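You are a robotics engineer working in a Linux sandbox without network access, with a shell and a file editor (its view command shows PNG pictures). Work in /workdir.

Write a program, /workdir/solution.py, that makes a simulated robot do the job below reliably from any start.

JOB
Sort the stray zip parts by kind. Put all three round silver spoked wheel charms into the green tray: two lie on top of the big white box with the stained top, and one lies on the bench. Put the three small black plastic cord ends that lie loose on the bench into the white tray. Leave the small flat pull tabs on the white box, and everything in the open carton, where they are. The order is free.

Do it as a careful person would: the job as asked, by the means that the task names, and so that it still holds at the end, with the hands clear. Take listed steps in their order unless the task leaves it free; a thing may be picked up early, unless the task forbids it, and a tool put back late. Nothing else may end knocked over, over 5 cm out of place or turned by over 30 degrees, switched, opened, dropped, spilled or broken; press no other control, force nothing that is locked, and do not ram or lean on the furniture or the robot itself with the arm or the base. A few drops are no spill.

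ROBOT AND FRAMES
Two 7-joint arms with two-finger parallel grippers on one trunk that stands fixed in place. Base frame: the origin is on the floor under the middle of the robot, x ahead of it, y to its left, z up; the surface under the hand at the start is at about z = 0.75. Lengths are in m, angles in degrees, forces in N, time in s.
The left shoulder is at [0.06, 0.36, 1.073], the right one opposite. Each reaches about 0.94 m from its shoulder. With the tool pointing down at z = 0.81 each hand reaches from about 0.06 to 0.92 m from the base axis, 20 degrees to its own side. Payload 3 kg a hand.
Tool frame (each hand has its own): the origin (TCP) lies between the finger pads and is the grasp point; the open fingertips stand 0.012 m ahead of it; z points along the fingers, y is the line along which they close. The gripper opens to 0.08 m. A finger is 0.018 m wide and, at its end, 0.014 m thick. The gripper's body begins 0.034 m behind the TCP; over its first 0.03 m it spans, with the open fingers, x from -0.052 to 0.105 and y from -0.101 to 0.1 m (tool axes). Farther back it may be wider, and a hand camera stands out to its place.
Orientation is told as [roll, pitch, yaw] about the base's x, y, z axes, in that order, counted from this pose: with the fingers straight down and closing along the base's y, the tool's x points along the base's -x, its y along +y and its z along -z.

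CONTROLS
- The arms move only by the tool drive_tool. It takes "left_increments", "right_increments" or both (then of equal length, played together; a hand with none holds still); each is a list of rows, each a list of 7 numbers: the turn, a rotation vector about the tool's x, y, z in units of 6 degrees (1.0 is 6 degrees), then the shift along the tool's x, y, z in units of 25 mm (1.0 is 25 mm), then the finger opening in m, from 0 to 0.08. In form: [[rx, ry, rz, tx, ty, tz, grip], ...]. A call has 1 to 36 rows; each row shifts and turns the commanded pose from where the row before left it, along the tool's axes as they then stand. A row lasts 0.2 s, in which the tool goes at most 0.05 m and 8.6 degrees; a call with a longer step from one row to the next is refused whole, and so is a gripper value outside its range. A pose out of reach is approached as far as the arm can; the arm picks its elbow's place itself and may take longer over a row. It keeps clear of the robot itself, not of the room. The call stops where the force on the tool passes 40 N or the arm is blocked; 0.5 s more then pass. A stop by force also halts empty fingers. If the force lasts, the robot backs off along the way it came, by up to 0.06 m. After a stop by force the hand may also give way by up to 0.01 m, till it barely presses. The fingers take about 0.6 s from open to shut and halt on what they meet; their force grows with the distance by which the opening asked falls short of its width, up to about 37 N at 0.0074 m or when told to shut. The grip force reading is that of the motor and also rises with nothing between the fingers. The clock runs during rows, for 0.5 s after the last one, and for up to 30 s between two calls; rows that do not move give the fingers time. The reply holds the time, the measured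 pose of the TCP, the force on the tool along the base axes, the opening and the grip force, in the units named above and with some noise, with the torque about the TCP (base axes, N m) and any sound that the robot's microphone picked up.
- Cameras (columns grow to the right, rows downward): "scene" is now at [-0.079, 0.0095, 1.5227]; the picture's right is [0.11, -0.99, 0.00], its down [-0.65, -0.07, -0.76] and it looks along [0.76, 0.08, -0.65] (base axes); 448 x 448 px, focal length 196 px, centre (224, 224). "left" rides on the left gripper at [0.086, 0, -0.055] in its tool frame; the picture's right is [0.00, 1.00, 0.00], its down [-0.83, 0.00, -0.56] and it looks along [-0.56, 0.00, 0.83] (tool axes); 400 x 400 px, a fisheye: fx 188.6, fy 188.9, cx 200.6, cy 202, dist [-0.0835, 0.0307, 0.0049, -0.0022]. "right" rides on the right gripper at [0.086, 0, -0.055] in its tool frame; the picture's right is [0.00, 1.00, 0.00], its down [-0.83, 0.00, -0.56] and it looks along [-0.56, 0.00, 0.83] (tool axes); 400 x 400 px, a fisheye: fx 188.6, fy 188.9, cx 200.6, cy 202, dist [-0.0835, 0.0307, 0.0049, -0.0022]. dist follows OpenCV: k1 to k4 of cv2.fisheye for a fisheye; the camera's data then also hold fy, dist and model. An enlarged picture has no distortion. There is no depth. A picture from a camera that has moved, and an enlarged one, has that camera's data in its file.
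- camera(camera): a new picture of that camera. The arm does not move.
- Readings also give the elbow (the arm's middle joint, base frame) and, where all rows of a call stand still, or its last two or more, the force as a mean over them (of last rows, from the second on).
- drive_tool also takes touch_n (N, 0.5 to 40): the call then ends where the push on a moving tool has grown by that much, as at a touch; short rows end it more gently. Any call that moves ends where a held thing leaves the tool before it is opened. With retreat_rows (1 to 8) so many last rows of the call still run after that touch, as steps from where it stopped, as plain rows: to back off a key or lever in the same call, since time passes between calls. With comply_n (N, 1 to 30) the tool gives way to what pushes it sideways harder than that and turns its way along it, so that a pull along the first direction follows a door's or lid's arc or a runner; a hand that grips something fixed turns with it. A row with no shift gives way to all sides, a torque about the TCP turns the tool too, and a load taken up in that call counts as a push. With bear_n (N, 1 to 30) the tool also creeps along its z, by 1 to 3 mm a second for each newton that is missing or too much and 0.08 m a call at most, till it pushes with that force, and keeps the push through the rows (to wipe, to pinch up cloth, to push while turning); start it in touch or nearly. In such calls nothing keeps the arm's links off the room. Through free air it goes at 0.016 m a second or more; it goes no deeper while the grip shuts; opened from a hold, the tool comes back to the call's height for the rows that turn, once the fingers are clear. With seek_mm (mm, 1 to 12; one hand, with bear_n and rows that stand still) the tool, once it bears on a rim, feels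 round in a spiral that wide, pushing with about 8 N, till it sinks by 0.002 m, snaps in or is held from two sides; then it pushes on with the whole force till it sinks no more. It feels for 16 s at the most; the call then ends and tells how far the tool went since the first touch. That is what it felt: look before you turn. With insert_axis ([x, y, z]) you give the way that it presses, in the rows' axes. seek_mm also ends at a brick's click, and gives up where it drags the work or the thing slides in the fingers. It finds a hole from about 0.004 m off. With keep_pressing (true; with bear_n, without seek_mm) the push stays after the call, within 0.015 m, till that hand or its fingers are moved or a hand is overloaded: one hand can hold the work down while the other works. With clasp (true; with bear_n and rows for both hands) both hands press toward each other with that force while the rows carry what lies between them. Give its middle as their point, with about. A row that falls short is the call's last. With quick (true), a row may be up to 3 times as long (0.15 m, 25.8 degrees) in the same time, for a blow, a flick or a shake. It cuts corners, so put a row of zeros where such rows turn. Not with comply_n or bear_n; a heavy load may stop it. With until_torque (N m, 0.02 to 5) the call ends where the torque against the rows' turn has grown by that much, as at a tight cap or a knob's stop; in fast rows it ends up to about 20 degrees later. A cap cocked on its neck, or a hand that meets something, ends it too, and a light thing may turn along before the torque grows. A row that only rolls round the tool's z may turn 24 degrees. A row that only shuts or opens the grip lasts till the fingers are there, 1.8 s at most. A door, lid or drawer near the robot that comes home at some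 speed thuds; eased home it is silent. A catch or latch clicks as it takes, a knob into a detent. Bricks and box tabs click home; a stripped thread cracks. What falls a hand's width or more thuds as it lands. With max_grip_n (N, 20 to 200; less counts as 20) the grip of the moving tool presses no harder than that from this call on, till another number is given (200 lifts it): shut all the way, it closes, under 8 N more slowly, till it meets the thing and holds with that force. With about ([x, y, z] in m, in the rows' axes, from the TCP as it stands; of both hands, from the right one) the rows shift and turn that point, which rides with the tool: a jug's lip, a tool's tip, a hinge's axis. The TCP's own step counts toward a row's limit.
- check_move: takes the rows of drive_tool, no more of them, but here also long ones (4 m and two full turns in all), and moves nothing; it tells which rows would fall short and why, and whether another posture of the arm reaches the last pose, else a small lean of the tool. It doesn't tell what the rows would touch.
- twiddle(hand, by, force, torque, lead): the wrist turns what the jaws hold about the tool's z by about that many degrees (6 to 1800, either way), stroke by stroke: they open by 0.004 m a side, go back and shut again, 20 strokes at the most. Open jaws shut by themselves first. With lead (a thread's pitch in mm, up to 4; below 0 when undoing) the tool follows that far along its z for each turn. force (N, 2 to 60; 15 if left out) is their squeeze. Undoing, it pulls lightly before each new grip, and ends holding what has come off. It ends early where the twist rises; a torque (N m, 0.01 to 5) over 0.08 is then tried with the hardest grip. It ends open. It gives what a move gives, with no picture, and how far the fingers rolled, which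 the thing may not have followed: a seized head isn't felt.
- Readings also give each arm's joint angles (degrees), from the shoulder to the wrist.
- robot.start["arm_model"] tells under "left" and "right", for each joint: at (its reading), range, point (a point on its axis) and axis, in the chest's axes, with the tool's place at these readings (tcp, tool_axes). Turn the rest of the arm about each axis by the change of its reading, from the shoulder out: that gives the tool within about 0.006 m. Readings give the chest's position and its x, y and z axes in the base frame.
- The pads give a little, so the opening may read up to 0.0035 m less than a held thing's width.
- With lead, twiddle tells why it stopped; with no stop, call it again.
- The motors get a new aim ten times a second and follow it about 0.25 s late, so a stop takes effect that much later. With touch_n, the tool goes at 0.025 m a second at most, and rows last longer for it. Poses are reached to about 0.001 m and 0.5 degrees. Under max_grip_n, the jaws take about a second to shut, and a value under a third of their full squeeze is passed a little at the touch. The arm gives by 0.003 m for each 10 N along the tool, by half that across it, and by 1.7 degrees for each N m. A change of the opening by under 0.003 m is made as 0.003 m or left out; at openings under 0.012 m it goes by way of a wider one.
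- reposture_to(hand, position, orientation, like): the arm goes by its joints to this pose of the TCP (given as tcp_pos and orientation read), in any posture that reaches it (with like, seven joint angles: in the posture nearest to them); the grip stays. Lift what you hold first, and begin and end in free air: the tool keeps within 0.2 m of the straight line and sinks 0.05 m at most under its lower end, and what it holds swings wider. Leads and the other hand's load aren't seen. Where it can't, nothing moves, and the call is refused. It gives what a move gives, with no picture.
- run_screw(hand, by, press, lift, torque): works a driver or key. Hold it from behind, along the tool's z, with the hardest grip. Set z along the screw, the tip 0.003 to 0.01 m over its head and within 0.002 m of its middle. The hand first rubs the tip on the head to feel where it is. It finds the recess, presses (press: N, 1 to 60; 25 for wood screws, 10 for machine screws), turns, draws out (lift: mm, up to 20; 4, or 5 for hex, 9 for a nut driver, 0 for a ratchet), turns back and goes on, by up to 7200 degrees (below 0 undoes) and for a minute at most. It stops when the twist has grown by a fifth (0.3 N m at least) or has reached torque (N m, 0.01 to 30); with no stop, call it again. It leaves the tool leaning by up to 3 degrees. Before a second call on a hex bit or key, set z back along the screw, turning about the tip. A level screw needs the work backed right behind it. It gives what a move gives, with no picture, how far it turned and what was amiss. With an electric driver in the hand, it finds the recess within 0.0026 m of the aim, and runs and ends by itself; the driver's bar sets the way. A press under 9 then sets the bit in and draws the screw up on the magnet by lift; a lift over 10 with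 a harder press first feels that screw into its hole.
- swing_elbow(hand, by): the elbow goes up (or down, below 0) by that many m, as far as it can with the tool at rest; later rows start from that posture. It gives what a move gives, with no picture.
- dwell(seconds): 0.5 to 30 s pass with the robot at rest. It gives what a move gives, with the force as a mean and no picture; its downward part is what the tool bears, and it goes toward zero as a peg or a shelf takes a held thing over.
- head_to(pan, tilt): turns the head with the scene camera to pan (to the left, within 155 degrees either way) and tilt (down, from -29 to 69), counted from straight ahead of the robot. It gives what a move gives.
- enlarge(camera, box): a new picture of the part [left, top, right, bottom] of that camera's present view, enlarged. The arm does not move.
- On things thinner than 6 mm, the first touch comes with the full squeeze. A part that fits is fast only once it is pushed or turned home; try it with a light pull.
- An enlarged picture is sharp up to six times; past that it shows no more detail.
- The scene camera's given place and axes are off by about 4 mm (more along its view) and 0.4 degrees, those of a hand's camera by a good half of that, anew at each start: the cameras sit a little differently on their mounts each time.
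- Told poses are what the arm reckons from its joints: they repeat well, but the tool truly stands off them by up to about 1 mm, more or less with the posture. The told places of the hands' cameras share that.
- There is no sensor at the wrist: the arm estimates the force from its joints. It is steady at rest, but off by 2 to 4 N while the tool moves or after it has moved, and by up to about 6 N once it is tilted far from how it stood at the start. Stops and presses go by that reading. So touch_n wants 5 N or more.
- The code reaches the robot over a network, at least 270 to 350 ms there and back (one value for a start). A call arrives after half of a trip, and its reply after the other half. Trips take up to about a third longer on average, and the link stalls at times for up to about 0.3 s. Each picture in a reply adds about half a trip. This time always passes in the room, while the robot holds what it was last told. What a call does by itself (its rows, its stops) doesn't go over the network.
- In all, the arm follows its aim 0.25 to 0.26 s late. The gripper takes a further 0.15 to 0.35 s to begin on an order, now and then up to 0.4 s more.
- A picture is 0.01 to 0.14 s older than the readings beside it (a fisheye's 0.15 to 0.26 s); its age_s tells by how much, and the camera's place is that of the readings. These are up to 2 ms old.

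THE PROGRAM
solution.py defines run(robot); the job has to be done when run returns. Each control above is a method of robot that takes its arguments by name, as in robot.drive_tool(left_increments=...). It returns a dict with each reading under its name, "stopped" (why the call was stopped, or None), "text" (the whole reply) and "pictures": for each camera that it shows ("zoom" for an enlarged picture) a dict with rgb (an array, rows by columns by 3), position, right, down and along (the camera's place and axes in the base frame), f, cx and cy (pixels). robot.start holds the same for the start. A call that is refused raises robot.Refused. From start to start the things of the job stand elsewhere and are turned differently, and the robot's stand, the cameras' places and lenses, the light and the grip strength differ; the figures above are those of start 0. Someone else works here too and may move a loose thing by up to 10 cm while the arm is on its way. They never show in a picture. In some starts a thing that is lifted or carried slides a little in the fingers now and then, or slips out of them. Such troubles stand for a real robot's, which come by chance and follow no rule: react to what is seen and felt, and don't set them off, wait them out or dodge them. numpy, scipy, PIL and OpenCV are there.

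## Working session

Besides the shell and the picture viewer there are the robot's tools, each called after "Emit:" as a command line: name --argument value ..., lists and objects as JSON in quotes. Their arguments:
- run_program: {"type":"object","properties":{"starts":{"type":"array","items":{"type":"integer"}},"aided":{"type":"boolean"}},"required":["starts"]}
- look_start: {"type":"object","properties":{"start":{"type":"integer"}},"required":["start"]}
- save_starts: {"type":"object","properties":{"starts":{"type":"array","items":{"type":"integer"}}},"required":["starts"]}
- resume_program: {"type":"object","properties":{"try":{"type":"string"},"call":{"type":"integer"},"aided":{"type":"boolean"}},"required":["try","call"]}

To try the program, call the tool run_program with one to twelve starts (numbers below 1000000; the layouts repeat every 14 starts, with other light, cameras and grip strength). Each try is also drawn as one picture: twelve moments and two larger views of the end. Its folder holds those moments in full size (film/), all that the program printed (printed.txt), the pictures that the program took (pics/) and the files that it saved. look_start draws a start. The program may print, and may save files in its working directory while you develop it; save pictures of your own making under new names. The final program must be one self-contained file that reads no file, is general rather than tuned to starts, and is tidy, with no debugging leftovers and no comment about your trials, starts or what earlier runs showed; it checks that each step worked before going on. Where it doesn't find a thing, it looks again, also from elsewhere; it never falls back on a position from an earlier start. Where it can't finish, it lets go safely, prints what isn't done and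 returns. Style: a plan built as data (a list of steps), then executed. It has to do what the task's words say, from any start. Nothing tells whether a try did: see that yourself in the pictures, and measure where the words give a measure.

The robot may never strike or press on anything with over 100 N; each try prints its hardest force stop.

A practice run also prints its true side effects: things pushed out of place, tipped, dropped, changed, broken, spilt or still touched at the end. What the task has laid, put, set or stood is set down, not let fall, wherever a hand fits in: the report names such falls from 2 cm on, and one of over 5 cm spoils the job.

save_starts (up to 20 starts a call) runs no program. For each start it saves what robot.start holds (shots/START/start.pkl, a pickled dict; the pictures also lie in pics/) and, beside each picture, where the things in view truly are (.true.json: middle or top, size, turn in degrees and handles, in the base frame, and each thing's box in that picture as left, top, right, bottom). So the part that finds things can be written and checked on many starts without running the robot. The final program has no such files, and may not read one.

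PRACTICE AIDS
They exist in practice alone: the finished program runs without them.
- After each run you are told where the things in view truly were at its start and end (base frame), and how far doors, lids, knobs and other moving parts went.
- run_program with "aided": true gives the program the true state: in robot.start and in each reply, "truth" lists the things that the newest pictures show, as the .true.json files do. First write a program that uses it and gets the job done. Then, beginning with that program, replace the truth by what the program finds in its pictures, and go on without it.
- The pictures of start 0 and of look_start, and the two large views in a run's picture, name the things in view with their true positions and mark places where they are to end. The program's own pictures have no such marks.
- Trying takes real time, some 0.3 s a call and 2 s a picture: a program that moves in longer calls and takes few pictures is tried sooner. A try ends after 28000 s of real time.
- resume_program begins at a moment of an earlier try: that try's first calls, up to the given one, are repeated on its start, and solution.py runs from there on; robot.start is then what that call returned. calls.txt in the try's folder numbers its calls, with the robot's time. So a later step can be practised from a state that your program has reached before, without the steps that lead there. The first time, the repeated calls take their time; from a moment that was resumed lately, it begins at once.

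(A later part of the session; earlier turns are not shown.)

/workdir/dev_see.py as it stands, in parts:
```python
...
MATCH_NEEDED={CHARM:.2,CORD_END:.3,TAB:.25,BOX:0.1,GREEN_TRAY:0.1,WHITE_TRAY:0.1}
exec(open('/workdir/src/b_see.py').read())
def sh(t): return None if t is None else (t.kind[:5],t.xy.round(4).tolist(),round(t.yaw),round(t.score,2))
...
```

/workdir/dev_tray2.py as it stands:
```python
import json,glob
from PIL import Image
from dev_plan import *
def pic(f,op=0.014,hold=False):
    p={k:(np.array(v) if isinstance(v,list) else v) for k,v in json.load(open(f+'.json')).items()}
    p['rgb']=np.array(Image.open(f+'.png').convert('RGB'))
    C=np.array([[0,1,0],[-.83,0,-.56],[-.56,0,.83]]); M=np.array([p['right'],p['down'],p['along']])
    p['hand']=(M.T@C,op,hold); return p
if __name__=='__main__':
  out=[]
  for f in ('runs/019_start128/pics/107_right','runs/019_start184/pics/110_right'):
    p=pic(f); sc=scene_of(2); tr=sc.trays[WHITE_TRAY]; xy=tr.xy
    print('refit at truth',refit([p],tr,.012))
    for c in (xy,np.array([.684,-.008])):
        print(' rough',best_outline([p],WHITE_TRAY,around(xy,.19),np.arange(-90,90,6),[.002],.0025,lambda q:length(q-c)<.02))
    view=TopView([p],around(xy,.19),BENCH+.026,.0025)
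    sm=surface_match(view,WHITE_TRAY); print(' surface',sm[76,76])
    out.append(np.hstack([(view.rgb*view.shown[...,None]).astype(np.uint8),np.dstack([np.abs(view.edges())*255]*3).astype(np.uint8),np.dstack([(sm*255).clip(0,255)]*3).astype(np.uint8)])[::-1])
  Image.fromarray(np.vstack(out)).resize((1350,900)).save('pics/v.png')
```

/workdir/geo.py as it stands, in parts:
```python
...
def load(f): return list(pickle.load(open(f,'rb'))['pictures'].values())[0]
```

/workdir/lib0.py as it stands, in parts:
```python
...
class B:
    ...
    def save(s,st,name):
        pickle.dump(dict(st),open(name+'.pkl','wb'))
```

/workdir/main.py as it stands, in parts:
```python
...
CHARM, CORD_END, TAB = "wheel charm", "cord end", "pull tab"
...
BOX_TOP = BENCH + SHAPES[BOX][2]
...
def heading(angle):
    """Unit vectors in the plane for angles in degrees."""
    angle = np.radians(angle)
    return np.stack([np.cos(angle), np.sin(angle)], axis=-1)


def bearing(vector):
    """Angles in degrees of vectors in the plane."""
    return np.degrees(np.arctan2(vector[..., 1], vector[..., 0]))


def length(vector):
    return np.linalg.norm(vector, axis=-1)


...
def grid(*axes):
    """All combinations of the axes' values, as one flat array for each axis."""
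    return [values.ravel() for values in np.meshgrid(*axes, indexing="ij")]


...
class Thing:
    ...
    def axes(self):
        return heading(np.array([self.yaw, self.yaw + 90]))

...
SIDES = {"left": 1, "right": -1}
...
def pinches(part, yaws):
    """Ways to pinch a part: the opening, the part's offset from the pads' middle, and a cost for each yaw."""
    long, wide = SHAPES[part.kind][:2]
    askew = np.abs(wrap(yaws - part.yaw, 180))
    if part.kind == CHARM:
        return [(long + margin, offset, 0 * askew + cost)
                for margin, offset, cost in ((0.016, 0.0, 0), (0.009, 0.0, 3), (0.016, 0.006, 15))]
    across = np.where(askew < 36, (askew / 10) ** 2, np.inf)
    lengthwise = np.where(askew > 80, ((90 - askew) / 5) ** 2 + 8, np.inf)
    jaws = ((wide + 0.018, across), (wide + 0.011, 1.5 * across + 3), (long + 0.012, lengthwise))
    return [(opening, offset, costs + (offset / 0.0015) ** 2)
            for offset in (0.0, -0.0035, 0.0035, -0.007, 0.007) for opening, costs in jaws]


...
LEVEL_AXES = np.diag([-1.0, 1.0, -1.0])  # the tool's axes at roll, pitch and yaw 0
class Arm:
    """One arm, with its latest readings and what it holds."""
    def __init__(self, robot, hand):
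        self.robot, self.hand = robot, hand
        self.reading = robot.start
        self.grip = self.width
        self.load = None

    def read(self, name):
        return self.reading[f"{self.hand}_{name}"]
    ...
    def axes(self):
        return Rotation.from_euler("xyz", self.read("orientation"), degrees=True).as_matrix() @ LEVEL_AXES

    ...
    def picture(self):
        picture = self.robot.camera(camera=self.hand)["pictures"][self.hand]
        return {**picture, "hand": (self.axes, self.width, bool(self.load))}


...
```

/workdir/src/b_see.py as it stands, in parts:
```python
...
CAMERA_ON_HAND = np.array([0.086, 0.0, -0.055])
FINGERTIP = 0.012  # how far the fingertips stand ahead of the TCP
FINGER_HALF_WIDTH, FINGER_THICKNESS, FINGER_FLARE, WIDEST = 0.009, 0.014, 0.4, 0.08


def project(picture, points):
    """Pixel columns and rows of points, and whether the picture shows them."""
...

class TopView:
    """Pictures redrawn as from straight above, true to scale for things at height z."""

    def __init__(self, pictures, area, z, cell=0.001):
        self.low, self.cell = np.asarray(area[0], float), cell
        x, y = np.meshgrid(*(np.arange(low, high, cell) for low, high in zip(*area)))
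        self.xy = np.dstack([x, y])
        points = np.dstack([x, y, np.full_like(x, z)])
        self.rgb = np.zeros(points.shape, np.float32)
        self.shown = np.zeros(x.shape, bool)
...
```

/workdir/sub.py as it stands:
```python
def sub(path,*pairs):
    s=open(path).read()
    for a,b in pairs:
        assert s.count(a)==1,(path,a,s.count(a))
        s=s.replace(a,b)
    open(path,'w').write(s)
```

```bash
cd /workdir && python - <<'E'
import glob,pickle
from dev_tray2 import *
P=sorted(glob.glob('shots/*/start.pkl')); print(len(P))
cs=[];acc=[];ex=[]
for f in P:
    st=pickle.load(open(f,'rb'))
    for h in SIDES:
        p=dict(st['pictures'][h]); ax=Rotation.from_euler('xyz',st[h+'_orientation'],degrees=True).as_matrix()@LEVEL_AXES; tcp=np.array(st[h+'_tcp_pos'])
        for k in ('position','right','down','along'): p[k]=np.array(p[k])
        cs.append([*((p['position']-tcp)@ax),*(p['along']@ax),p['f'],p['cx'],p['cy'],st[h+'_grip_width']])
        y,z=np.meshgrid(np.arange(-.075,.075,.0001),np.arange(.025,-.025,-.0001)); pts=np.dstack([0*y+.009,y,z])
        c,r,_=project(p,tcp+pts@ax.T); im=cv2.remap(p['rgb'],c.astype('f4'),r.astype('f4'),cv2.INTER_CUBIC); acc.append(im)
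cs=np.array(cs); print(cs.mean(0).round(4),cs.std(0).round(4))
out=np.vstack([np.median(acc,0),acc[3]]); out=(255*(out/255)**.6).astype(np.uint8).copy()
for o in (0,500):
    for yy in (-.054,-.04,.04,.054): cv2.line(out,(int((yy+.075)/.0001),o),(int((yy+.075)/.0001),o+500),(255,0,0),1)
    for zz in (.012,0,-.01): cv2.line(out,(0,o+int((.025-zz)/.0001)),(1500,o+int((.025-zz)/.0001)),(255,0,0),1)
Image.fromarray(out).resize((1200,800)).save('pics/v.png')
E
```

```text
14
[ 8.580e-02  0.000e+00 -5.470e-02 -5.624e-01  1.000e-04  8.269e-01
  1.886e+02  2.006e+02  2.020e+02  8.000e-02] [0.0005 0.0005 0.0002 0.0008 0.0009 0.0005 0.     0.     0.     0.0001]
```

View /workdir/pics/v.png

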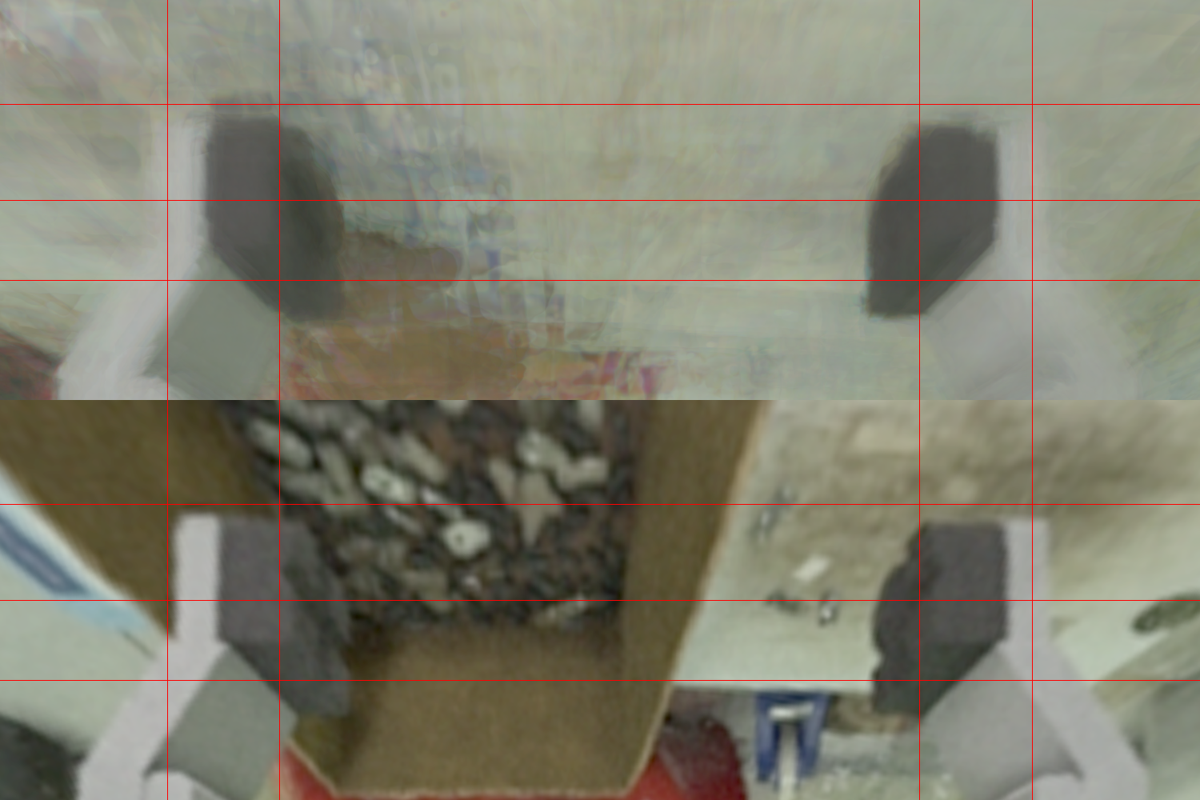

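```bash
cd /workdir && cat > dev_cal.py <<'E'
import glob,pickle,time
from dev_tray2 import *
C=np.array([[0,1,0],[-.8269,0,-.5624],[-.5624,0,.8269]])
CAM=np.array([.0858,0,-.0547])
def axes_of(p): return np.array([p['right'],p['down'],p['along']]).T@C
def mount_error(picture,axes,opening,back=.0094,heel=-.0053):
    side,share=grid([-1,1],np.linspace(0,1,12))
    y=side*(opening/2+back)
    seams=np.r_[np.column_stack([0*y+.009,y,heel+.002+.011*share]),np.column_stack([.007-.012*share,y,0*y+heel])]
    step=.0007*np.r_[np.outer(side,[0,1,0]),np.outer(0*side+1,[0,0,-1.5])]
    shade=np.log(cv2.GaussianBlur(picture['rgb'].mean(-1),(0,0),.6)+20); best=np.zeros(3)
    for reach,fine in ((.008,.001),(.001,.0002)):
        shifts=best+np.column_stack(grid(*[np.arange(-reach,reach+fine/2,fine)]*3))
        def b(pts):
            col,row,_=project(picture,picture['position']+(pts-CAM-shifts[:,None])@axes.T)
            return ndimage.map_coordinates(shade,[row,col],order=1)
        sc=(b(seams+step)-b(seams-step)).mean(1); best=shifts[sc.argmax()]
    return best,sc.max()
if __name__=='__main__':
    R=pickle.load(open('/tmp/err.pkl','rb')); cal={}; t0=time.time()
    for d in sorted({r[1].rsplit('/',1)[0] for r in R}):
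        for h in SIDES:
            p=pic(f'{d}/000_{h}'); del p['hand']; cal[d,h]=mount_error(p,axes_of(p),.08)
    S=np.array([c[0] for c in cal.values()])*1000; print(len(S),(time.time()-t0)/len(S),'mean',S.mean(0).round(2),'sd',S.std(0).round(2),'max',np.abs(S).max(0).round(1),'score',np.percentile([c[1] for c in cal.values()],[0,5,50]).round(2))
    print('132',cal['runs/020_start132/pics','right'])
    E0=[];E1=[]
    for s,f,t,tilt,a,b in R:
        p=pic(f[:-4]); ax=axes_of(p); yaw=bearing(ax[:2,1])-90; sh=ax@cal[f.rsplit('/',1)[0],f[:-4].split('_')[-1]][0]
        seen=np.r_[t.xy+a*heading(yaw)+b*heading(yaw+90),t.top if t.kind==CHARM else t.foot+.0045]; ray=seen-p['position']
        new=(seen+sh-ray*sh[2]/ray[2])[:2]-t.xy; E0.append([a,b]); E1.append([new@heading(yaw),new@heading(yaw+90)])
    for E in (E0,E1):
        E=np.array(E)*1000; print('mean',E.mean(0).round(2),'sd',E.std(0).round(2),'|e| pct 50/90/97',np.percentile(length(E),[50,90,97]).round(1))
    for r,e0,e1 in zip(R,E0,E1):
        if length(np.array(e1))>.003 or (r[0]==132 and r[2].foot>.8): print(r[1][5:],r[2].kind,r[2].xy,round(r[3]),(np.array(e0)*1000).round(1),(np.array(e1)*1000).round(1))
E
python dev_cal.py
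```

```text
84 0.12024901594434466 mean [ 0.44  0.03 -0.95] sd [1.73 1.29 2.47] max [5.2 3.  6.6] score [0.46 0.51 0.63]
132 (array([ 0.0052, -0.0004, -0.0022]), np.float64(0.6739227000879972))
mean [-0.43 -0.1 ] sd [1.96 1.81] |e| pct 50/90/97 [2.1 4.2 4.9]
mean [-0.38 -0.02] sd [1.08 1.08] |e| pct 50/90/97 [1.2 2.4 3.1]
017_start105/pics/049_left.png wheel charm [0.778 0.059] 0 [-3.3 -0.8] [-3.7 -0.6]
017_start111/pics/020_left.png wheel charm [0.512 0.055] 0 [-3.1 -1.2] [-3.4 -1.6]
018_start122/pics/096_left.png cord end [ 0.515 -0.02 ] 0 [-3.6  1.7] [-2.3  2.1]
018_start122/pics/096_left.png cord end [0.56  0.015] 0 [-3.4  0.8] [-1.9  2.4]
019_start184/pics/046_right.png wheel charm [ 0.77  -0.122] 0 [-4.  -2.4] [-3.3 -0.4]
020_start126/pics/020_right.png wheel charm [0.52  0.259] 0 [-5.2 -0.2] [-3.  -0.8]
020_start129/pics/072_left.png wheel charm [ 0.848 -0.13 ] -38 [-1.4 -0. ] [-3.8 -0.8]
020_start132/pics/044_right.png wheel charm [ 0.779 -0.104] 0 [ 2.3 -1.3] [-1.2 -1.6]
020_start132/pics/080_right.png wheel charm [ 0.946 -0.148] -42 [ 1.  -7.9] [-2.2 -6.4]
020_start137/pics/047_left.png wheel charm [0.882 0.028] -30 [-1.2 -2.2] [-0.1 -3.3]
020_start137/pics/144_left.png cord end [ 0.642 -0.004] 0 [-3.9  2.6] [-2.7  1.7]
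```

```bash
cd /workdir && cat > dev_cal2.py <<'E'
import dev_cal
from dev_cal import *
dev_cal.CAM=CAMERA_ON_HAND
R=pickle.load(open('/tmp/err.pkl','rb')); P={}
for d in sorted({r[1].rsplit('/',1)[0] for r in R}):
    for h in SIDES: P[d,h]=pic(f'{d}/000_{h}'); del P[d,h]['hand']
Q=[pic(r[1][:-4]) for r in R]
for back,heel in ((.009,-.005),(.009,-.0045),(.009,-.0055),(.0094,-.005),(.0086,-.005)):
    cal={k:mount_error(p,axes_of(p),.08,back,heel) for k,p in P.items()}; S=np.array([c[0] for c in cal.values()])*1000; E=[]
    for (s,f,t,tilt,a,b),p in zip(R,Q):
        ax=axes_of(p); yaw=bearing(ax[:2,1])-90; sh=ax@cal[f.rsplit('/',1)[0],f[:-4].split('_')[-1]][0]
        seen=np.r_[t.xy+a*heading(yaw)+b*heading(yaw+90),t.top if t.kind==CHARM else t.foot+.0045]; ray=seen-p['position']
        new=(seen+sh-ray*sh[2]/ray[2])[:2]-t.xy; E.append([tilt,new@heading(yaw)*1000,new@heading(yaw+90)*1000])
    E=np.array(E); T=E[:,0]<-25
    print(back,heel,'shift mean',S.mean(0).round(2),'upright',E[~T,1:].mean(0).round(2),E[~T,1:].std(0).round(2),'tilted',E[T,1:].mean(0).round(2),E[T,1:].std(0).round(2),'least score',round(min(c[1] for c in cal.values()),2))
E
python dev_cal2.py
```

```text
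0.009 -0.005 shift mean [-0.37  0.03  0.07] upright [-0.23 -0.03] [1.09 0.97] tilted [-0.31 -0.13] [1.12 1.64] least score 0.46
0.009 -0.0045 shift mean [-0.38  0.02  0.56] upright [-0.54 -0.04] [1.11 1.  ] tilted [-0.6  -0.16] [1.1  1.66] least score 0.46
0.009 -0.0055 shift mean [-0.38  0.02 -0.44] upright [ 0.11 -0.03] [1.08 0.96] tilted [-0.01 -0.1 ] [1.1  1.63] least score 0.46
0.0094 -0.005 shift mean [ 0.24  0.03 -0.35] upright [-0.57 -0.03] [1.08 0.96] tilted [-0.58 -0.07] [1.12 1.6 ] least score 0.46
0.0086 -0.005 shift mean [-0.99  0.02  0.47] upright [ 0.11 -0.05] [1.11 0.99] tilted [-0.05 -0.19] [1.11 1.67] least score 0.46
```

```bash
cd /workdir && python - <<'E'
from sub import sub
sub('src/b_see.py',
('''FINGER_HALF_WIDTH, FINGER_THICKNESS, FINGER_FLARE, WIDEST = 0.009, 0.014, 0.4, 0.08
''','''FINGER_HALF_WIDTH, FINGER_THICKNESS, FINGER_FLARE, WIDEST = 0.009, 0.014, 0.4, 0.08
PAD_THICKNESS, PAD_HEEL = 0.009, -0.0055  # the heel is where a pad begins along the tool's z
SEAM_CONTRAST = 0.25
'''),
('''class TopView:
''','''def mount_error(picture, axes, opening):
    """How far a hand's camera sits off its told place, in the tool's axes; nil if the picture does not tell.

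    It shows in where the dark pads are seen to meet the light fingers: along their backs and at their heels.
    """
    side, share = grid([-1, 1], np.linspace(0, 1, 12))
    y = side * (opening / 2 + PAD_THICKNESS)
    backs = np.column_stack([0 * y + FINGER_HALF_WIDTH, y, PAD_HEEL + 0.002 + 0.011 * share])
    heels = np.column_stack([0.007 - 0.012 * share, y, 0 * y + PAD_HEEL])
    off_pad = np.r_[np.outer(side, [0, 0.0007, 0]), np.outer(abs(side), [0, 0, -0.001])]
    probes = np.r_[backs, heels] + np.array([off_pad, -off_pad]) - CAMERA_ON_HAND
    shade = np.log(cv2.GaussianBlur(picture["rgb"].mean(-1), (0, 0), 0.6) + 20)
    best = np.zeros(3)
    for reach, count in ((0.008, 17), (0.001, 11)):
        shifts = best + np.column_stack(grid(*[np.linspace(-reach, reach, count)] * 3))
        col, row, _ = project(picture, picture["position"] + (probes - shifts[:, None, None]) @ axes.T)
        contrast = ndimage.map_coordinates(shade, [row, col], order=1).mean(-1) @ [1, -1]
        best = shifts[contrast.argmax()]
    return best if contrast.max() > SEAM_CONTRAST else np.zeros(3)


class TopView:
'''))
sub('src/e_job.py',
('''        self.grip = self.width
        self.load = None
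''','''        self.grip = self.width
        self.load = None
        self.camera_offset = mount_error(robot.start["pictures"][hand], self.axes, self.width)
'''),
('''        return {**picture, "hand": (self.axes, self.width, bool(self.load))}
''','''        return {**picture, "position": picture["position"] + self.axes @ self.camera_offset,
                "hand": (self.axes, self.width, bool(self.load))}
'''))
sub('src/d_plan.py',
('''        return [(long + margin, offset, 0 * askew + cost)
                for margin, offset, cost in ((0.016, 0.0, 0), (0.009, 0.0, 3), (0.016, 0.006, 15))]
''','''        centred = [(long + 0.016, 0.0, 0 * askew), (long + 0.009, 0.0, 0 * askew + 3)]
        return centred if part.foot == BOX_TOP else [*centred, (long + 0.016, 0.006, 0 * askew + 15)]
'''))
E
./build.sh final; awk 'length>115' solution.py | wc -l; python - <<'E'
import pickle,glob,dev_cal,main
from main import *
class R: pass
for f in sorted(glob.glob('shots/*/start.pkl'))[:4]:
    r=R(); r.start=pickle.load(open(f,'rb'))
    for h in SIDES:
        a=Arm(r,h); p=r.start['pictures'][h]; dev_cal.CAM=CAMERA_ON_HAND
        print(f,h,(a.camera_offset*1000).round(1),(dev_cal.mount_error(p,dev_cal.axes_of(p),.08,.009,-.0055)[0]*1000).round(1))
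E
md5sum solution.py; cp solution.py /tmp/solution_021.py; cp -r src /tmp/src_021
```

```text
0
shots/0/start.pkl left [-2. -2.  2.] [-2.  -1.8  2. ]
shots/0/start.pkl right [ 0.8  1.6 -1.4] [ 0.8  1.8 -1.4]
shots/1/start.pkl left [-2.2 -1.6  2.2] [-2.2 -1.6  2.2]
shots/1/start.pkl right [-0.4 -2.  -1. ] [-0.4 -2.  -1. ]
shots/10/start.pkl left [-1.8  0.2 -2.8] [-1.8  0.4 -2.6]
shots/10/start.pkl right [0.2 0.2 1.6] [0.4 0.2 1.6]
shots/11/start.pkl left [-2.   2.6 -0.6] [-2.2  2.4 -0.6]
shots/11/start.pkl right [-1.   0.2 -0.2] [-1.   0.  -0.4]
c5a24feb6640063ed07485febf900280  solution.py
```

Emit:
run_program --starts '[146,160,174,188,143,144,226,202]'

```text
start 146: the program ran to its end; ended at 337 s after 141 calls; force stops 0; side effects: none; picture: runs/021_start146/film.png
truly, at the start (base frame, m): wheel charm middle [0.946, -0.148, 0.842], turned -29.0 degrees; green sorting tray middle [0.508, 0.201, 0.763], turned 161.0 degrees; wheel charm middle [0.779, -0.104, 0.842], turned 85.0 degrees; wheel charm middle [0.632, 0.088, 0.752], turned 139.0 degrees; cord end middle [0.533, 0.103, 0.755], turned -104.0 degrees; white sorting tray middle [0.578, -0.23, 0.763], turned 42.0 degrees; cord end middle [0.559, 0.068, 0.755], turned -107.0 degrees; cord end middle [0.52, -0.013, 0.755], turned -123.0 degrees; roll of small bags middle [0.725, 0.263, 0.773], turned 4.0 degrees; roll of small bags middle [0.726, 0.246, 0.773], turned 4.0 degrees; roll of small bags middle [0.723, 0.297, 0.773], turned 4.0 degrees; long zip puller middle [0.804, -0.352, 0.768], turned 25.0 degrees; roll of small bags middle [0.72, 0.332, 0.773], turned 4.0 degrees; roll of small bags middle [0.72, 0.254, 0.761], turned 4.0 degrees; roll of small bags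 middle [0.722, 0.237, 0.761], turned 4.0 degrees; roll of small bags middle [0.722, 0.272, 0.761], turned 4.0 degrees
truly, at the end (base frame, m): wheel charm middle [0.507, 0.201, 0.758], turned -11.0 degrees; green sorting tray middle [0.508, 0.201, 0.763], turned 161.0 degrees; wheel charm middle [0.539, 0.191, 0.756], turned 131.0 degrees; wheel charm middle [0.48, 0.21, 0.756], turned 125.0 degrees; cord end middle [0.6, -0.209, 0.759], turned -152.0 degrees; white sorting tray middle [0.578, -0.23, 0.763], turned 42.0 degrees; cord end middle [0.567, -0.218, 0.759], turned -62.0 degrees; cord end middle [0.555, -0.253, 0.759], turned -122.0 degrees
truly, parts that move: tape reel turns from 0 (shut) to 360 (open) degrees: -0 at the start, -0 to -0 on the way, -0 at the end
pick_up: wheel charm, left hand
put_in_tray: wheel charm, left hand
pick_up: wheel charm, right hand
put_in_tray: wheel charm, right hand
pick_up: wheel charm, right hand
sliding the wheel charm closer
put_in_tray: wheel charm, right hand
pick_up: cord end, right hand
put_in_tray: cord end, right hand
pick_up: cord end, right hand
put_in_tray: cord end, right hand
pick_up: cord end, right hand
put_in_tray: cord end, right hand
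done: the charms are in the green tray and the cord ends in the white tray

start 160: the program ran to its end; ended at 344 s after 139 calls; force stops 0; side effects: none; picture: runs/021_start160/film.png
truly, at the start (base frame, m): wheel charm middle [0.946, -0.148, 0.842], turned -29.0 degrees; green sorting tray middle [0.508, 0.201, 0.763], turned 161.0 degrees; wheel charm middle [0.779, -0.104, 0.842], turned 85.0 degrees; wheel charm middle [0.632, 0.088, 0.752], turned 139.0 degrees; cord end middle [0.533, 0.103, 0.755], turned -104.0 degrees; white sorting tray middle [0.578, -0.23, 0.763], turned 42.0 degrees; cord end middle [0.559, 0.068, 0.755], turned -107.0 degrees; cord end middle [0.52, -0.013, 0.755], turned -123.0 degrees; roll of small bags middle [0.725, 0.263, 0.773], turned 4.0 degrees; roll of small bags middle [0.726, 0.246, 0.773], turned 4.0 degrees; long zip puller middle [0.804, -0.352, 0.768], turned 25.0 degrees; roll of small bags middle [0.723, 0.297, 0.773], turned 4.0 degrees; roll of small bags middle [0.72, 0.254, 0.761], turned 4.0 degrees; roll of small bags middle [0.72, 0.332, 0.773], turned 4.0 degrees; roll of small bags middle [0.722, 0.237, 0.761], turned 4.0 degrees; roll of small bags middle [0.722, 0.272, 0.761], turned 4.0 degrees
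truly, at the end (base frame, m): wheel charm middle [0.503, 0.185, 0.756], turned -143.0 degrees; green sorting tray middle [0.508, 0.201, 0.763], turned 161.0 degrees; wheel charm middle [0.538, 0.191, 0.756], turned 131.0 degrees; wheel charm middle [0.481, 0.21, 0.756], turned 123.0 degrees; cord end middle [0.6, -0.211, 0.759], turned -152.0 degrees; white sorting tray middle [0.579, -0.231, 0.763], turned 42.0 degrees; cord end middle [0.567, -0.218, 0.759], turned -62.0 degrees; cord end middle [0.554, -0.252, 0.759], turned -123.0 degrees
truly, parts that move: tape reel turns from 0 (shut) to 360 (open) degrees: -0 at the start, -0 to -0 on the way, -0 at the end
pick_up: wheel charm, left hand
put_in_tray: wheel charm, left hand
pick_up: wheel charm, right hand
put_in_tray: wheel charm, right hand
pick_up: wheel charm, right hand
sliding the wheel charm closer
put_in_tray: wheel charm, right hand
pick_up: cord end, right hand
put_in_tray: cord end, right hand
pick_up: cord end, right hand
put_in_tray: cord end, right hand
pick_up: cord end, right hand
put_in_tray: cord end, right hand
done: the charms are in the green tray and the cord ends in the white tray

start 174: the program ran to its end; ended at 329 s after 138 calls; force stops 0; side effects: none; picture: runs/021_start174/film.png
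truly, at the start (base frame, m): wheel charm middle [0.946, -0.148, 0.842], turned -29.0 degrees; green sorting tray middle [0.508, 0.201, 0.763], turned 161.0 degrees; wheel charm middle [0.779, -0.104, 0.842], turned 85.0 degrees; wheel charm middle [0.632, 0.088, 0.752], turned 139.0 degrees; cord end middle [0.533, 0.103, 0.755], turned -104.0 degrees; white sorting tray middle [0.578, -0.23, 0.763], turned 42.0 degrees; cord end middle [0.559, 0.068, 0.755], turned -107.0 degrees; cord end middle [0.52, -0.013, 0.755], turned -123.0 degrees; roll of small bags middle [0.726, 0.246, 0.773], turned 4.0 degrees; roll of small bags middle [0.725, 0.263, 0.773], turned 4.0 degrees; roll of small bags middle [0.723, 0.297, 0.773], turned 4.0 degrees; roll of small bags middle [0.72, 0.254, 0.761], turned 4.0 degrees; roll of small bags middle [0.722, 0.237, 0.761], turned 4.0 degrees; roll of small bags middle [0.722, 0.272, 0.761], turned 4.0 degrees; roll of small bags middle [0.72, 0.332, 0.773], turned 4.0 degrees; roll of small bags middle [0.723, 0.289, 0.761], turned 4.0 degrees
truly, at the end (base frame, m): wheel charm middle [0.508, 0.201, 0.758], turned -10.0 degrees; green sorting tray middle [0.508, 0.201, 0.763], turned 161.0 degrees; wheel charm middle [0.481, 0.21, 0.756], turned 130.0 degrees; wheel charm middle [0.539, 0.189, 0.756], turned 123.0 degrees; cord end middle [0.601, -0.209, 0.759], turned -152.0 degrees; white sorting tray middle [0.578, -0.23, 0.763], turned 42.0 degrees; cord end middle [0.566, -0.216, 0.759], turned -62.0 degrees; cord end middle [0.556, -0.252, 0.759], turned 58.0 degrees
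truly, parts that move: tape reel turns from 0 (shut) to 360 (open) degrees: -0 at the start, -0 to -0 on the way, -0 at the end
pick_up: wheel charm, left hand
put_in_tray: wheel charm, left hand
pick_up: wheel charm, right hand
put_in_tray: wheel charm, right hand
pick_up: wheel charm, right hand
sliding the wheel charm closer
put_in_tray: wheel charm, right hand
pick_up: cord end, right hand
put_in_tray: cord end, right hand
pick_up: cord end, right hand
put_in_tray: cord end, right hand
pick_up: cord end, right hand
put_in_tray: cord end, right hand
done: the charms are in the green tray and the cord ends in the white tray

start 188: the program ran to its end; ended at 333 s after 141 calls; force stops 0; side effects: none; picture: runs/021_start188/film.png
truly, at the start (base frame, m): wheel charm middle [0.946, -0.148, 0.842], turned -29.0 degrees; green sorting tray middle [0.508, 0.201, 0.763], turned 161.0 degrees; wheel charm middle [0.779, -0.104, 0.842], turned 85.0 degrees; wheel charm middle [0.632, 0.088, 0.752], turned 139.0 degrees; cord end middle [0.533, 0.103, 0.755], turned -104.0 degrees; white sorting tray middle [0.578, -0.23, 0.763], turned 42.0 degrees; cord end middle [0.559, 0.068, 0.755], turned -107.0 degrees; cord end middle [0.52, -0.013, 0.755], turned -123.0 degrees; roll of small bags middle [0.723, 0.297, 0.773], turned 4.0 degrees; roll of small bags middle [0.72, 0.332, 0.773], turned 4.0 degrees; roll of small bags middle [0.725, 0.263, 0.773], turned 4.0 degrees; roll of small bags middle [0.726, 0.246, 0.773], turned 4.0 degrees; roll of small bags middle [0.716, 0.323, 0.761], turned 4.0 degrees; roll of small bags middle [0.72, 0.306, 0.761], turned 4.0 degrees; roll of small bags middle [0.723, 0.289, 0.761], turned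 4.0 degrees; roll of small bags middle [0.722, 0.272, 0.761], turned 4.0 degrees
truly, at the end (base frame, m): wheel charm middle [0.508, 0.2, 0.758], turned -22.0 degrees; green sorting tray middle [0.508, 0.201, 0.763], turned 161.0 degrees; wheel charm middle [0.482, 0.211, 0.756], turned 131.0 degrees; wheel charm middle [0.54, 0.189, 0.756], turned 128.0 degrees; cord end middle [0.603, -0.209, 0.759], turned -152.0 degrees; white sorting tray middle [0.578, -0.23, 0.763], turned 42.0 degrees; cord end middle [0.573, -0.223, 0.759], turned -93.0 degrees; cord end middle [0.555, -0.251, 0.759], turned -123.0 degrees
truly, parts that move: tape reel turns from 0 (shut) to 360 (open) degrees: -0 at the start, -0 to -0 on the way, -0 at the end
pick_up: wheel charm, left hand
put_in_tray: wheel charm, left hand
pick_up: wheel charm, right hand
put_in_tray: wheel charm, right hand
pick_up: wheel charm, right hand
sliding the wheel charm closer
put_in_tray: wheel charm, right hand
pick_up: cord end, right hand
put_in_tray: cord end, right hand
pick_up: cord end, right hand
put_in_tray: cord end, right hand
pick_up: cord end, right hand
put_in_tray: cord end, right hand
done: the charms are in the green tray and the cord ends in the white tray

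start 143: the program ran to its end; ended at 359 s after 145 calls; force stops 0; side effects: none; picture: runs/021_start143/film.png
truly, at the start (base frame, m): wheel charm middle [0.771, -0.137, 0.842], turned -62.0 degrees; green sorting tray middle [0.496, 0.304, 0.763], turned 132.0 degrees; wheel charm middle [0.848, -0.13, 0.842], turned -98.0 degrees; wheel charm middle [0.628, 0.176, 0.752], turned 153.0 degrees; cord end middle [0.613, -0.116, 0.755], turned 15.0 degrees; white sorting tray middle [0.501, -0.092, 0.763], turned -91.0 degrees; cord end middle [0.516, 0.095, 0.755], turned 125.0 degrees; cord end middle [0.652, 0.052, 0.755], turned 42.0 degrees; roll of small bags middle [0.723, 0.297, 0.773], turned 4.0 degrees; roll of small bags middle [0.725, 0.263, 0.773], turned 4.0 degrees; roll of small bags middle [0.726, 0.246, 0.773], turned 4.0 degrees; roll of small bags middle [0.72, 0.332, 0.773], turned 4.0 degrees; roll of small bags middle [0.72, 0.254, 0.761], turned 4.0 degrees; roll of small bags middle [0.722, 0.272, 0.761], turned 4.0 degrees; roll of small bags middle [0.716, 0.323, 0.761], turned 4.0 degrees; roll of small bags middle [0.72, 0.306, 0.761], turned 4.0 degrees
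truly, at the end (base frame, m): wheel charm middle [0.517, 0.282, 0.756], turned 135.0 degrees; green sorting tray middle [0.496, 0.304, 0.763], turned 132.0 degrees; wheel charm middle [0.484, 0.295, 0.758], turned -30.0 degrees; wheel charm middle [0.477, 0.325, 0.756], turned 82.0 degrees; cord end middle [0.502, -0.063, 0.759], turned 74.0 degrees; white sorting tray middle [0.501, -0.092, 0.763], turned -91.0 degrees; cord end middle [0.5, -0.123, 0.759], turned 104.0 degrees; cord end middle [0.52, -0.093, 0.759], turned 0.0 degrees
pick_up: wheel charm, left hand
put_in_tray: wheel charm, left hand
pick_up: wheel charm, right hand
put_in_tray: wheel charm, right hand
pick_up: wheel charm, left hand
sliding the wheel charm closer
put_in_tray: wheel charm, left hand
the wheel charm slipped out of the left hand
pick_up: cord end, left hand
put_in_tray: cord end, left hand
pick_up: cord end, right hand
put_in_tray: cord end, right hand
pick_up: cord end, right hand
put_in_tray: cord end, right hand
done: the charms are in the green tray and the cord ends in the white tray

start 144: the program ran to its end; ended at 339 s after 137 calls; force stops 0; side effects: none; picture: runs/021_start144/film.png
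truly, at the start (base frame, m): wheel charm middle [0.867, 0.007, 0.842], turned 94.0 degrees; green sorting tray middle [0.556, 0.211, 0.763], turned -72.0 degrees; wheel charm middle [0.905, -0.127, 0.842], turned 180.0 degrees; wheel charm middle [0.703, -0.082, 0.752], turned -95.0 degrees; cord end middle [0.59, 0.077, 0.755], turned -98.0 degrees; white sorting tray middle [0.626, -0.145, 0.763], turned 90.0 degrees; cord end middle [0.611, 0.003, 0.755], turned -114.0 degrees; cord end middle [0.627, 0.042, 0.755], turned -156.0 degrees; roll of small bags middle [0.773, 0.297, 0.773], turned 4.0 degrees; roll of small bags middle [0.775, 0.263, 0.773], turned 4.0 degrees; roll of small bags middle [0.77, 0.332, 0.773], turned 4.0 degrees; roll of small bags middle [0.776, 0.246, 0.773], turned 4.0 degrees; roll of small bags middle [0.766, 0.323, 0.761], turned 4.0 degrees; roll of small bags middle [0.77, 0.254, 0.761], turned 4.0 degrees; roll of small bags middle [0.772, 0.272, 0.761], turned 4.0 degrees; roll of small bags middle [0.77, 0.306, 0.761], turned 4.0 degrees
truly, at the end (base frame, m): wheel charm middle [0.567, 0.182, 0.756], turned -143.0 degrees; green sorting tray middle [0.556, 0.212, 0.763], turned -71.0 degrees; wheel charm middle [0.541, 0.207, 0.756], turned 165.0 degrees; wheel charm middle [0.547, 0.242, 0.756], turned -162.0 degrees; cord end middle [0.627, -0.113, 0.759], turned -104.0 degrees; white sorting tray middle [0.627, -0.145, 0.763], turned 91.0 degrees; cord end middle [0.628, -0.177, 0.759], turned -104.0 degrees; cord end middle [0.645, -0.145, 0.759], turned -164.0 degrees
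pick_up: wheel charm, left hand
put_in_tray: wheel charm, left hand
pick_up: wheel charm, left hand
put_in_tray: wheel charm, left hand
pick_up: wheel charm, right hand
sliding the wheel charm closer
put_in_tray: wheel charm, right hand
pick_up: cord end, right hand
put_in_tray: cord end, right hand
pick_up: cord end, right hand
put_in_tray: cord end, right hand
pick_up: cord end, right hand
put_in_tray: cord end, right hand
done: the charms are in the green tray and the cord ends in the white tray

start 226: the program ran to its end; ended at 340 s after 137 calls; force stops 0; side effects: none; picture: runs/021_start226/film.png
truly, at the start (base frame, m): wheel charm middle [0.77, -0.122, 0.842], turned -176.0 degrees; green sorting tray middle [0.567, 0.138, 0.763], turned 5.0 degrees; wheel charm middle [0.573, 0.044, 0.752], turned 17.0 degrees; cord end middle [0.619, 0.004, 0.755], turned 175.0 degrees; white sorting tray middle [0.607, -0.143, 0.763], turned -173.0 degrees; cord end middle [0.552, -0.034, 0.755], turned 13.0 degrees; cord end middle [0.65, -0.064, 0.755], turned 170.0 degrees; open parts carton middle [0.877, -0.333, 0.822], turned -90.0 degrees; roll of small bags middle [0.726, 0.246, 0.773], turned 4.0 degrees; teardrop zip puller middle [0.851, -0.324, 0.764], turned -12.0 degrees; roll of small bags middle [0.725, 0.263, 0.773], turned 4.0 degrees; roll of small bags middle [0.722, 0.237, 0.761], turned 4.0 degrees; roll of small bags middle [0.72, 0.254, 0.761], turned 4.0 degrees; roll of small bags middle [0.723, 0.297, 0.773], turned 4.0 degrees; roll of small bags middle [0.722, 0.272, 0.761], turned 4.0 degrees; roll of small bags middle [0.723, 0.289, 0.761], turned 4.0 degrees
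truly, at the end (base frame, m): wheel charm middle [0.601, 0.141, 0.756], turned -93.0 degrees; green sorting tray middle [0.567, 0.138, 0.763], turned 5.0 degrees; wheel charm middle [0.568, 0.138, 0.758], turned 17.0 degrees; wheel charm middle [0.535, 0.135, 0.756], turned 71.0 degrees; cord end middle [0.639, -0.14, 0.759], turned 172.0 degrees; white sorting tray middle [0.607, -0.143, 0.763], turned -173.0 degrees; cord end middle [0.576, -0.146, 0.759], turned 22.0 degrees; cord end middle [0.613, -0.129, 0.759], turned -159.0 degrees
pick_up: wheel charm, left hand
put_in_tray: wheel charm, left hand
pick_up: wheel charm, right hand
put_in_tray: wheel charm, right hand
pick_up: wheel charm, right hand
put_in_tray: wheel charm, right hand
pick_up: cord end, right hand
put_in_tray: cord end, right hand
pick_up: cord end, right hand
put_in_tray: cord end, right hand
pick_up: cord end, left hand
put_in_tray: cord end, left hand
done: the charms are in the green tray and the cord ends in the white tray

start 202: the program ran to its end; ended at 330 s after 137 calls; force stops 0; side effects: none; picture: runs/021_start202/film.png
truly, at the start (base frame, m): green sorting tray middle [0.508, 0.201, 0.763], turned 161.0 degrees; wheel charm middle [0.779, -0.104, 0.842], turned 85.0 degrees; wheel charm middle [0.632, 0.088, 0.752], turned 139.0 degrees; white sorting tray middle [0.578, -0.23, 0.763], turned 42.0 degrees; cord end middle [0.52, -0.013, 0.755], turned -123.0 degrees; roll of small bags middle [0.725, 0.263, 0.773], turned 4.0 degrees; roll of small bags middle [0.726, 0.246, 0.773], turned 4.0 degrees; roll of small bags middle [0.723, 0.297, 0.773], turned 4.0 degrees; roll of small bags middle [0.72, 0.254, 0.761], turned 4.0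 degrees; roll of small bags middle [0.722, 0.237, 0.761], turned 4.0 degrees; yellow sorting tray middle [0.39, -1.04, 0.763], turned -90.0 degrees; roll of small bags middle [0.72, 0.332, 0.773], turned 4.0 degrees; roll of small bags middle [0.722, 0.272, 0.761], turned 4.0 degrees; roll of small bags middle [0.723, 0.289, 0.761], turned 4.0 degrees; roll of small bags middle [0.72, 0.306, 0.761], turned 4.0 degrees; roll of small bags middle [0.716, 0.323, 0.761], turned 4.0 degrees
truly, at the end (base frame, m): wheel charm middle [0.513, 0.219, 0.756], turned -144.0 degrees; green sorting tray middle [0.508, 0.201, 0.763], turned 161.0 degrees; wheel charm middle [0.536, 0.191, 0.756], turned 130.0 degrees; wheel charm middle [0.481, 0.211, 0.756], turned 122.0 degrees; cord end middle [0.601, -0.209, 0.759], turned -152.0 degrees; white sorting tray middle [0.578, -0.231, 0.763], turned 42.0 degrees; cord end middle [0.565, -0.218, 0.759], turned -63.0 degrees; cord end middle [0.555, -0.249, 0.759], turned -123.0 degrees
truly, parts that move: tape reel turns from 0 (shut) to 360 (open) degrees: -0 at the start, -0 to -0 on the way, -0 at the end
pick_up: wheel charm, left hand
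put_in_tray: wheel charm, left hand
pick_up: wheel charm, right hand
put_in_tray: wheel charm, right hand
pick_up: wheel charm, right hand
sliding the wheel charm closer
put_in_tray: wheel charm, right hand
pick_up: cord end, right hand
put_in_tray: cord end, right hand
pick_up: cord end, right hand
put_in_tray: cord end, right hand
pick_up: cord end, right hand
put_in_tray: cord end, right hand
done: the charms are in the green tray and the cord ends in the white tray
```

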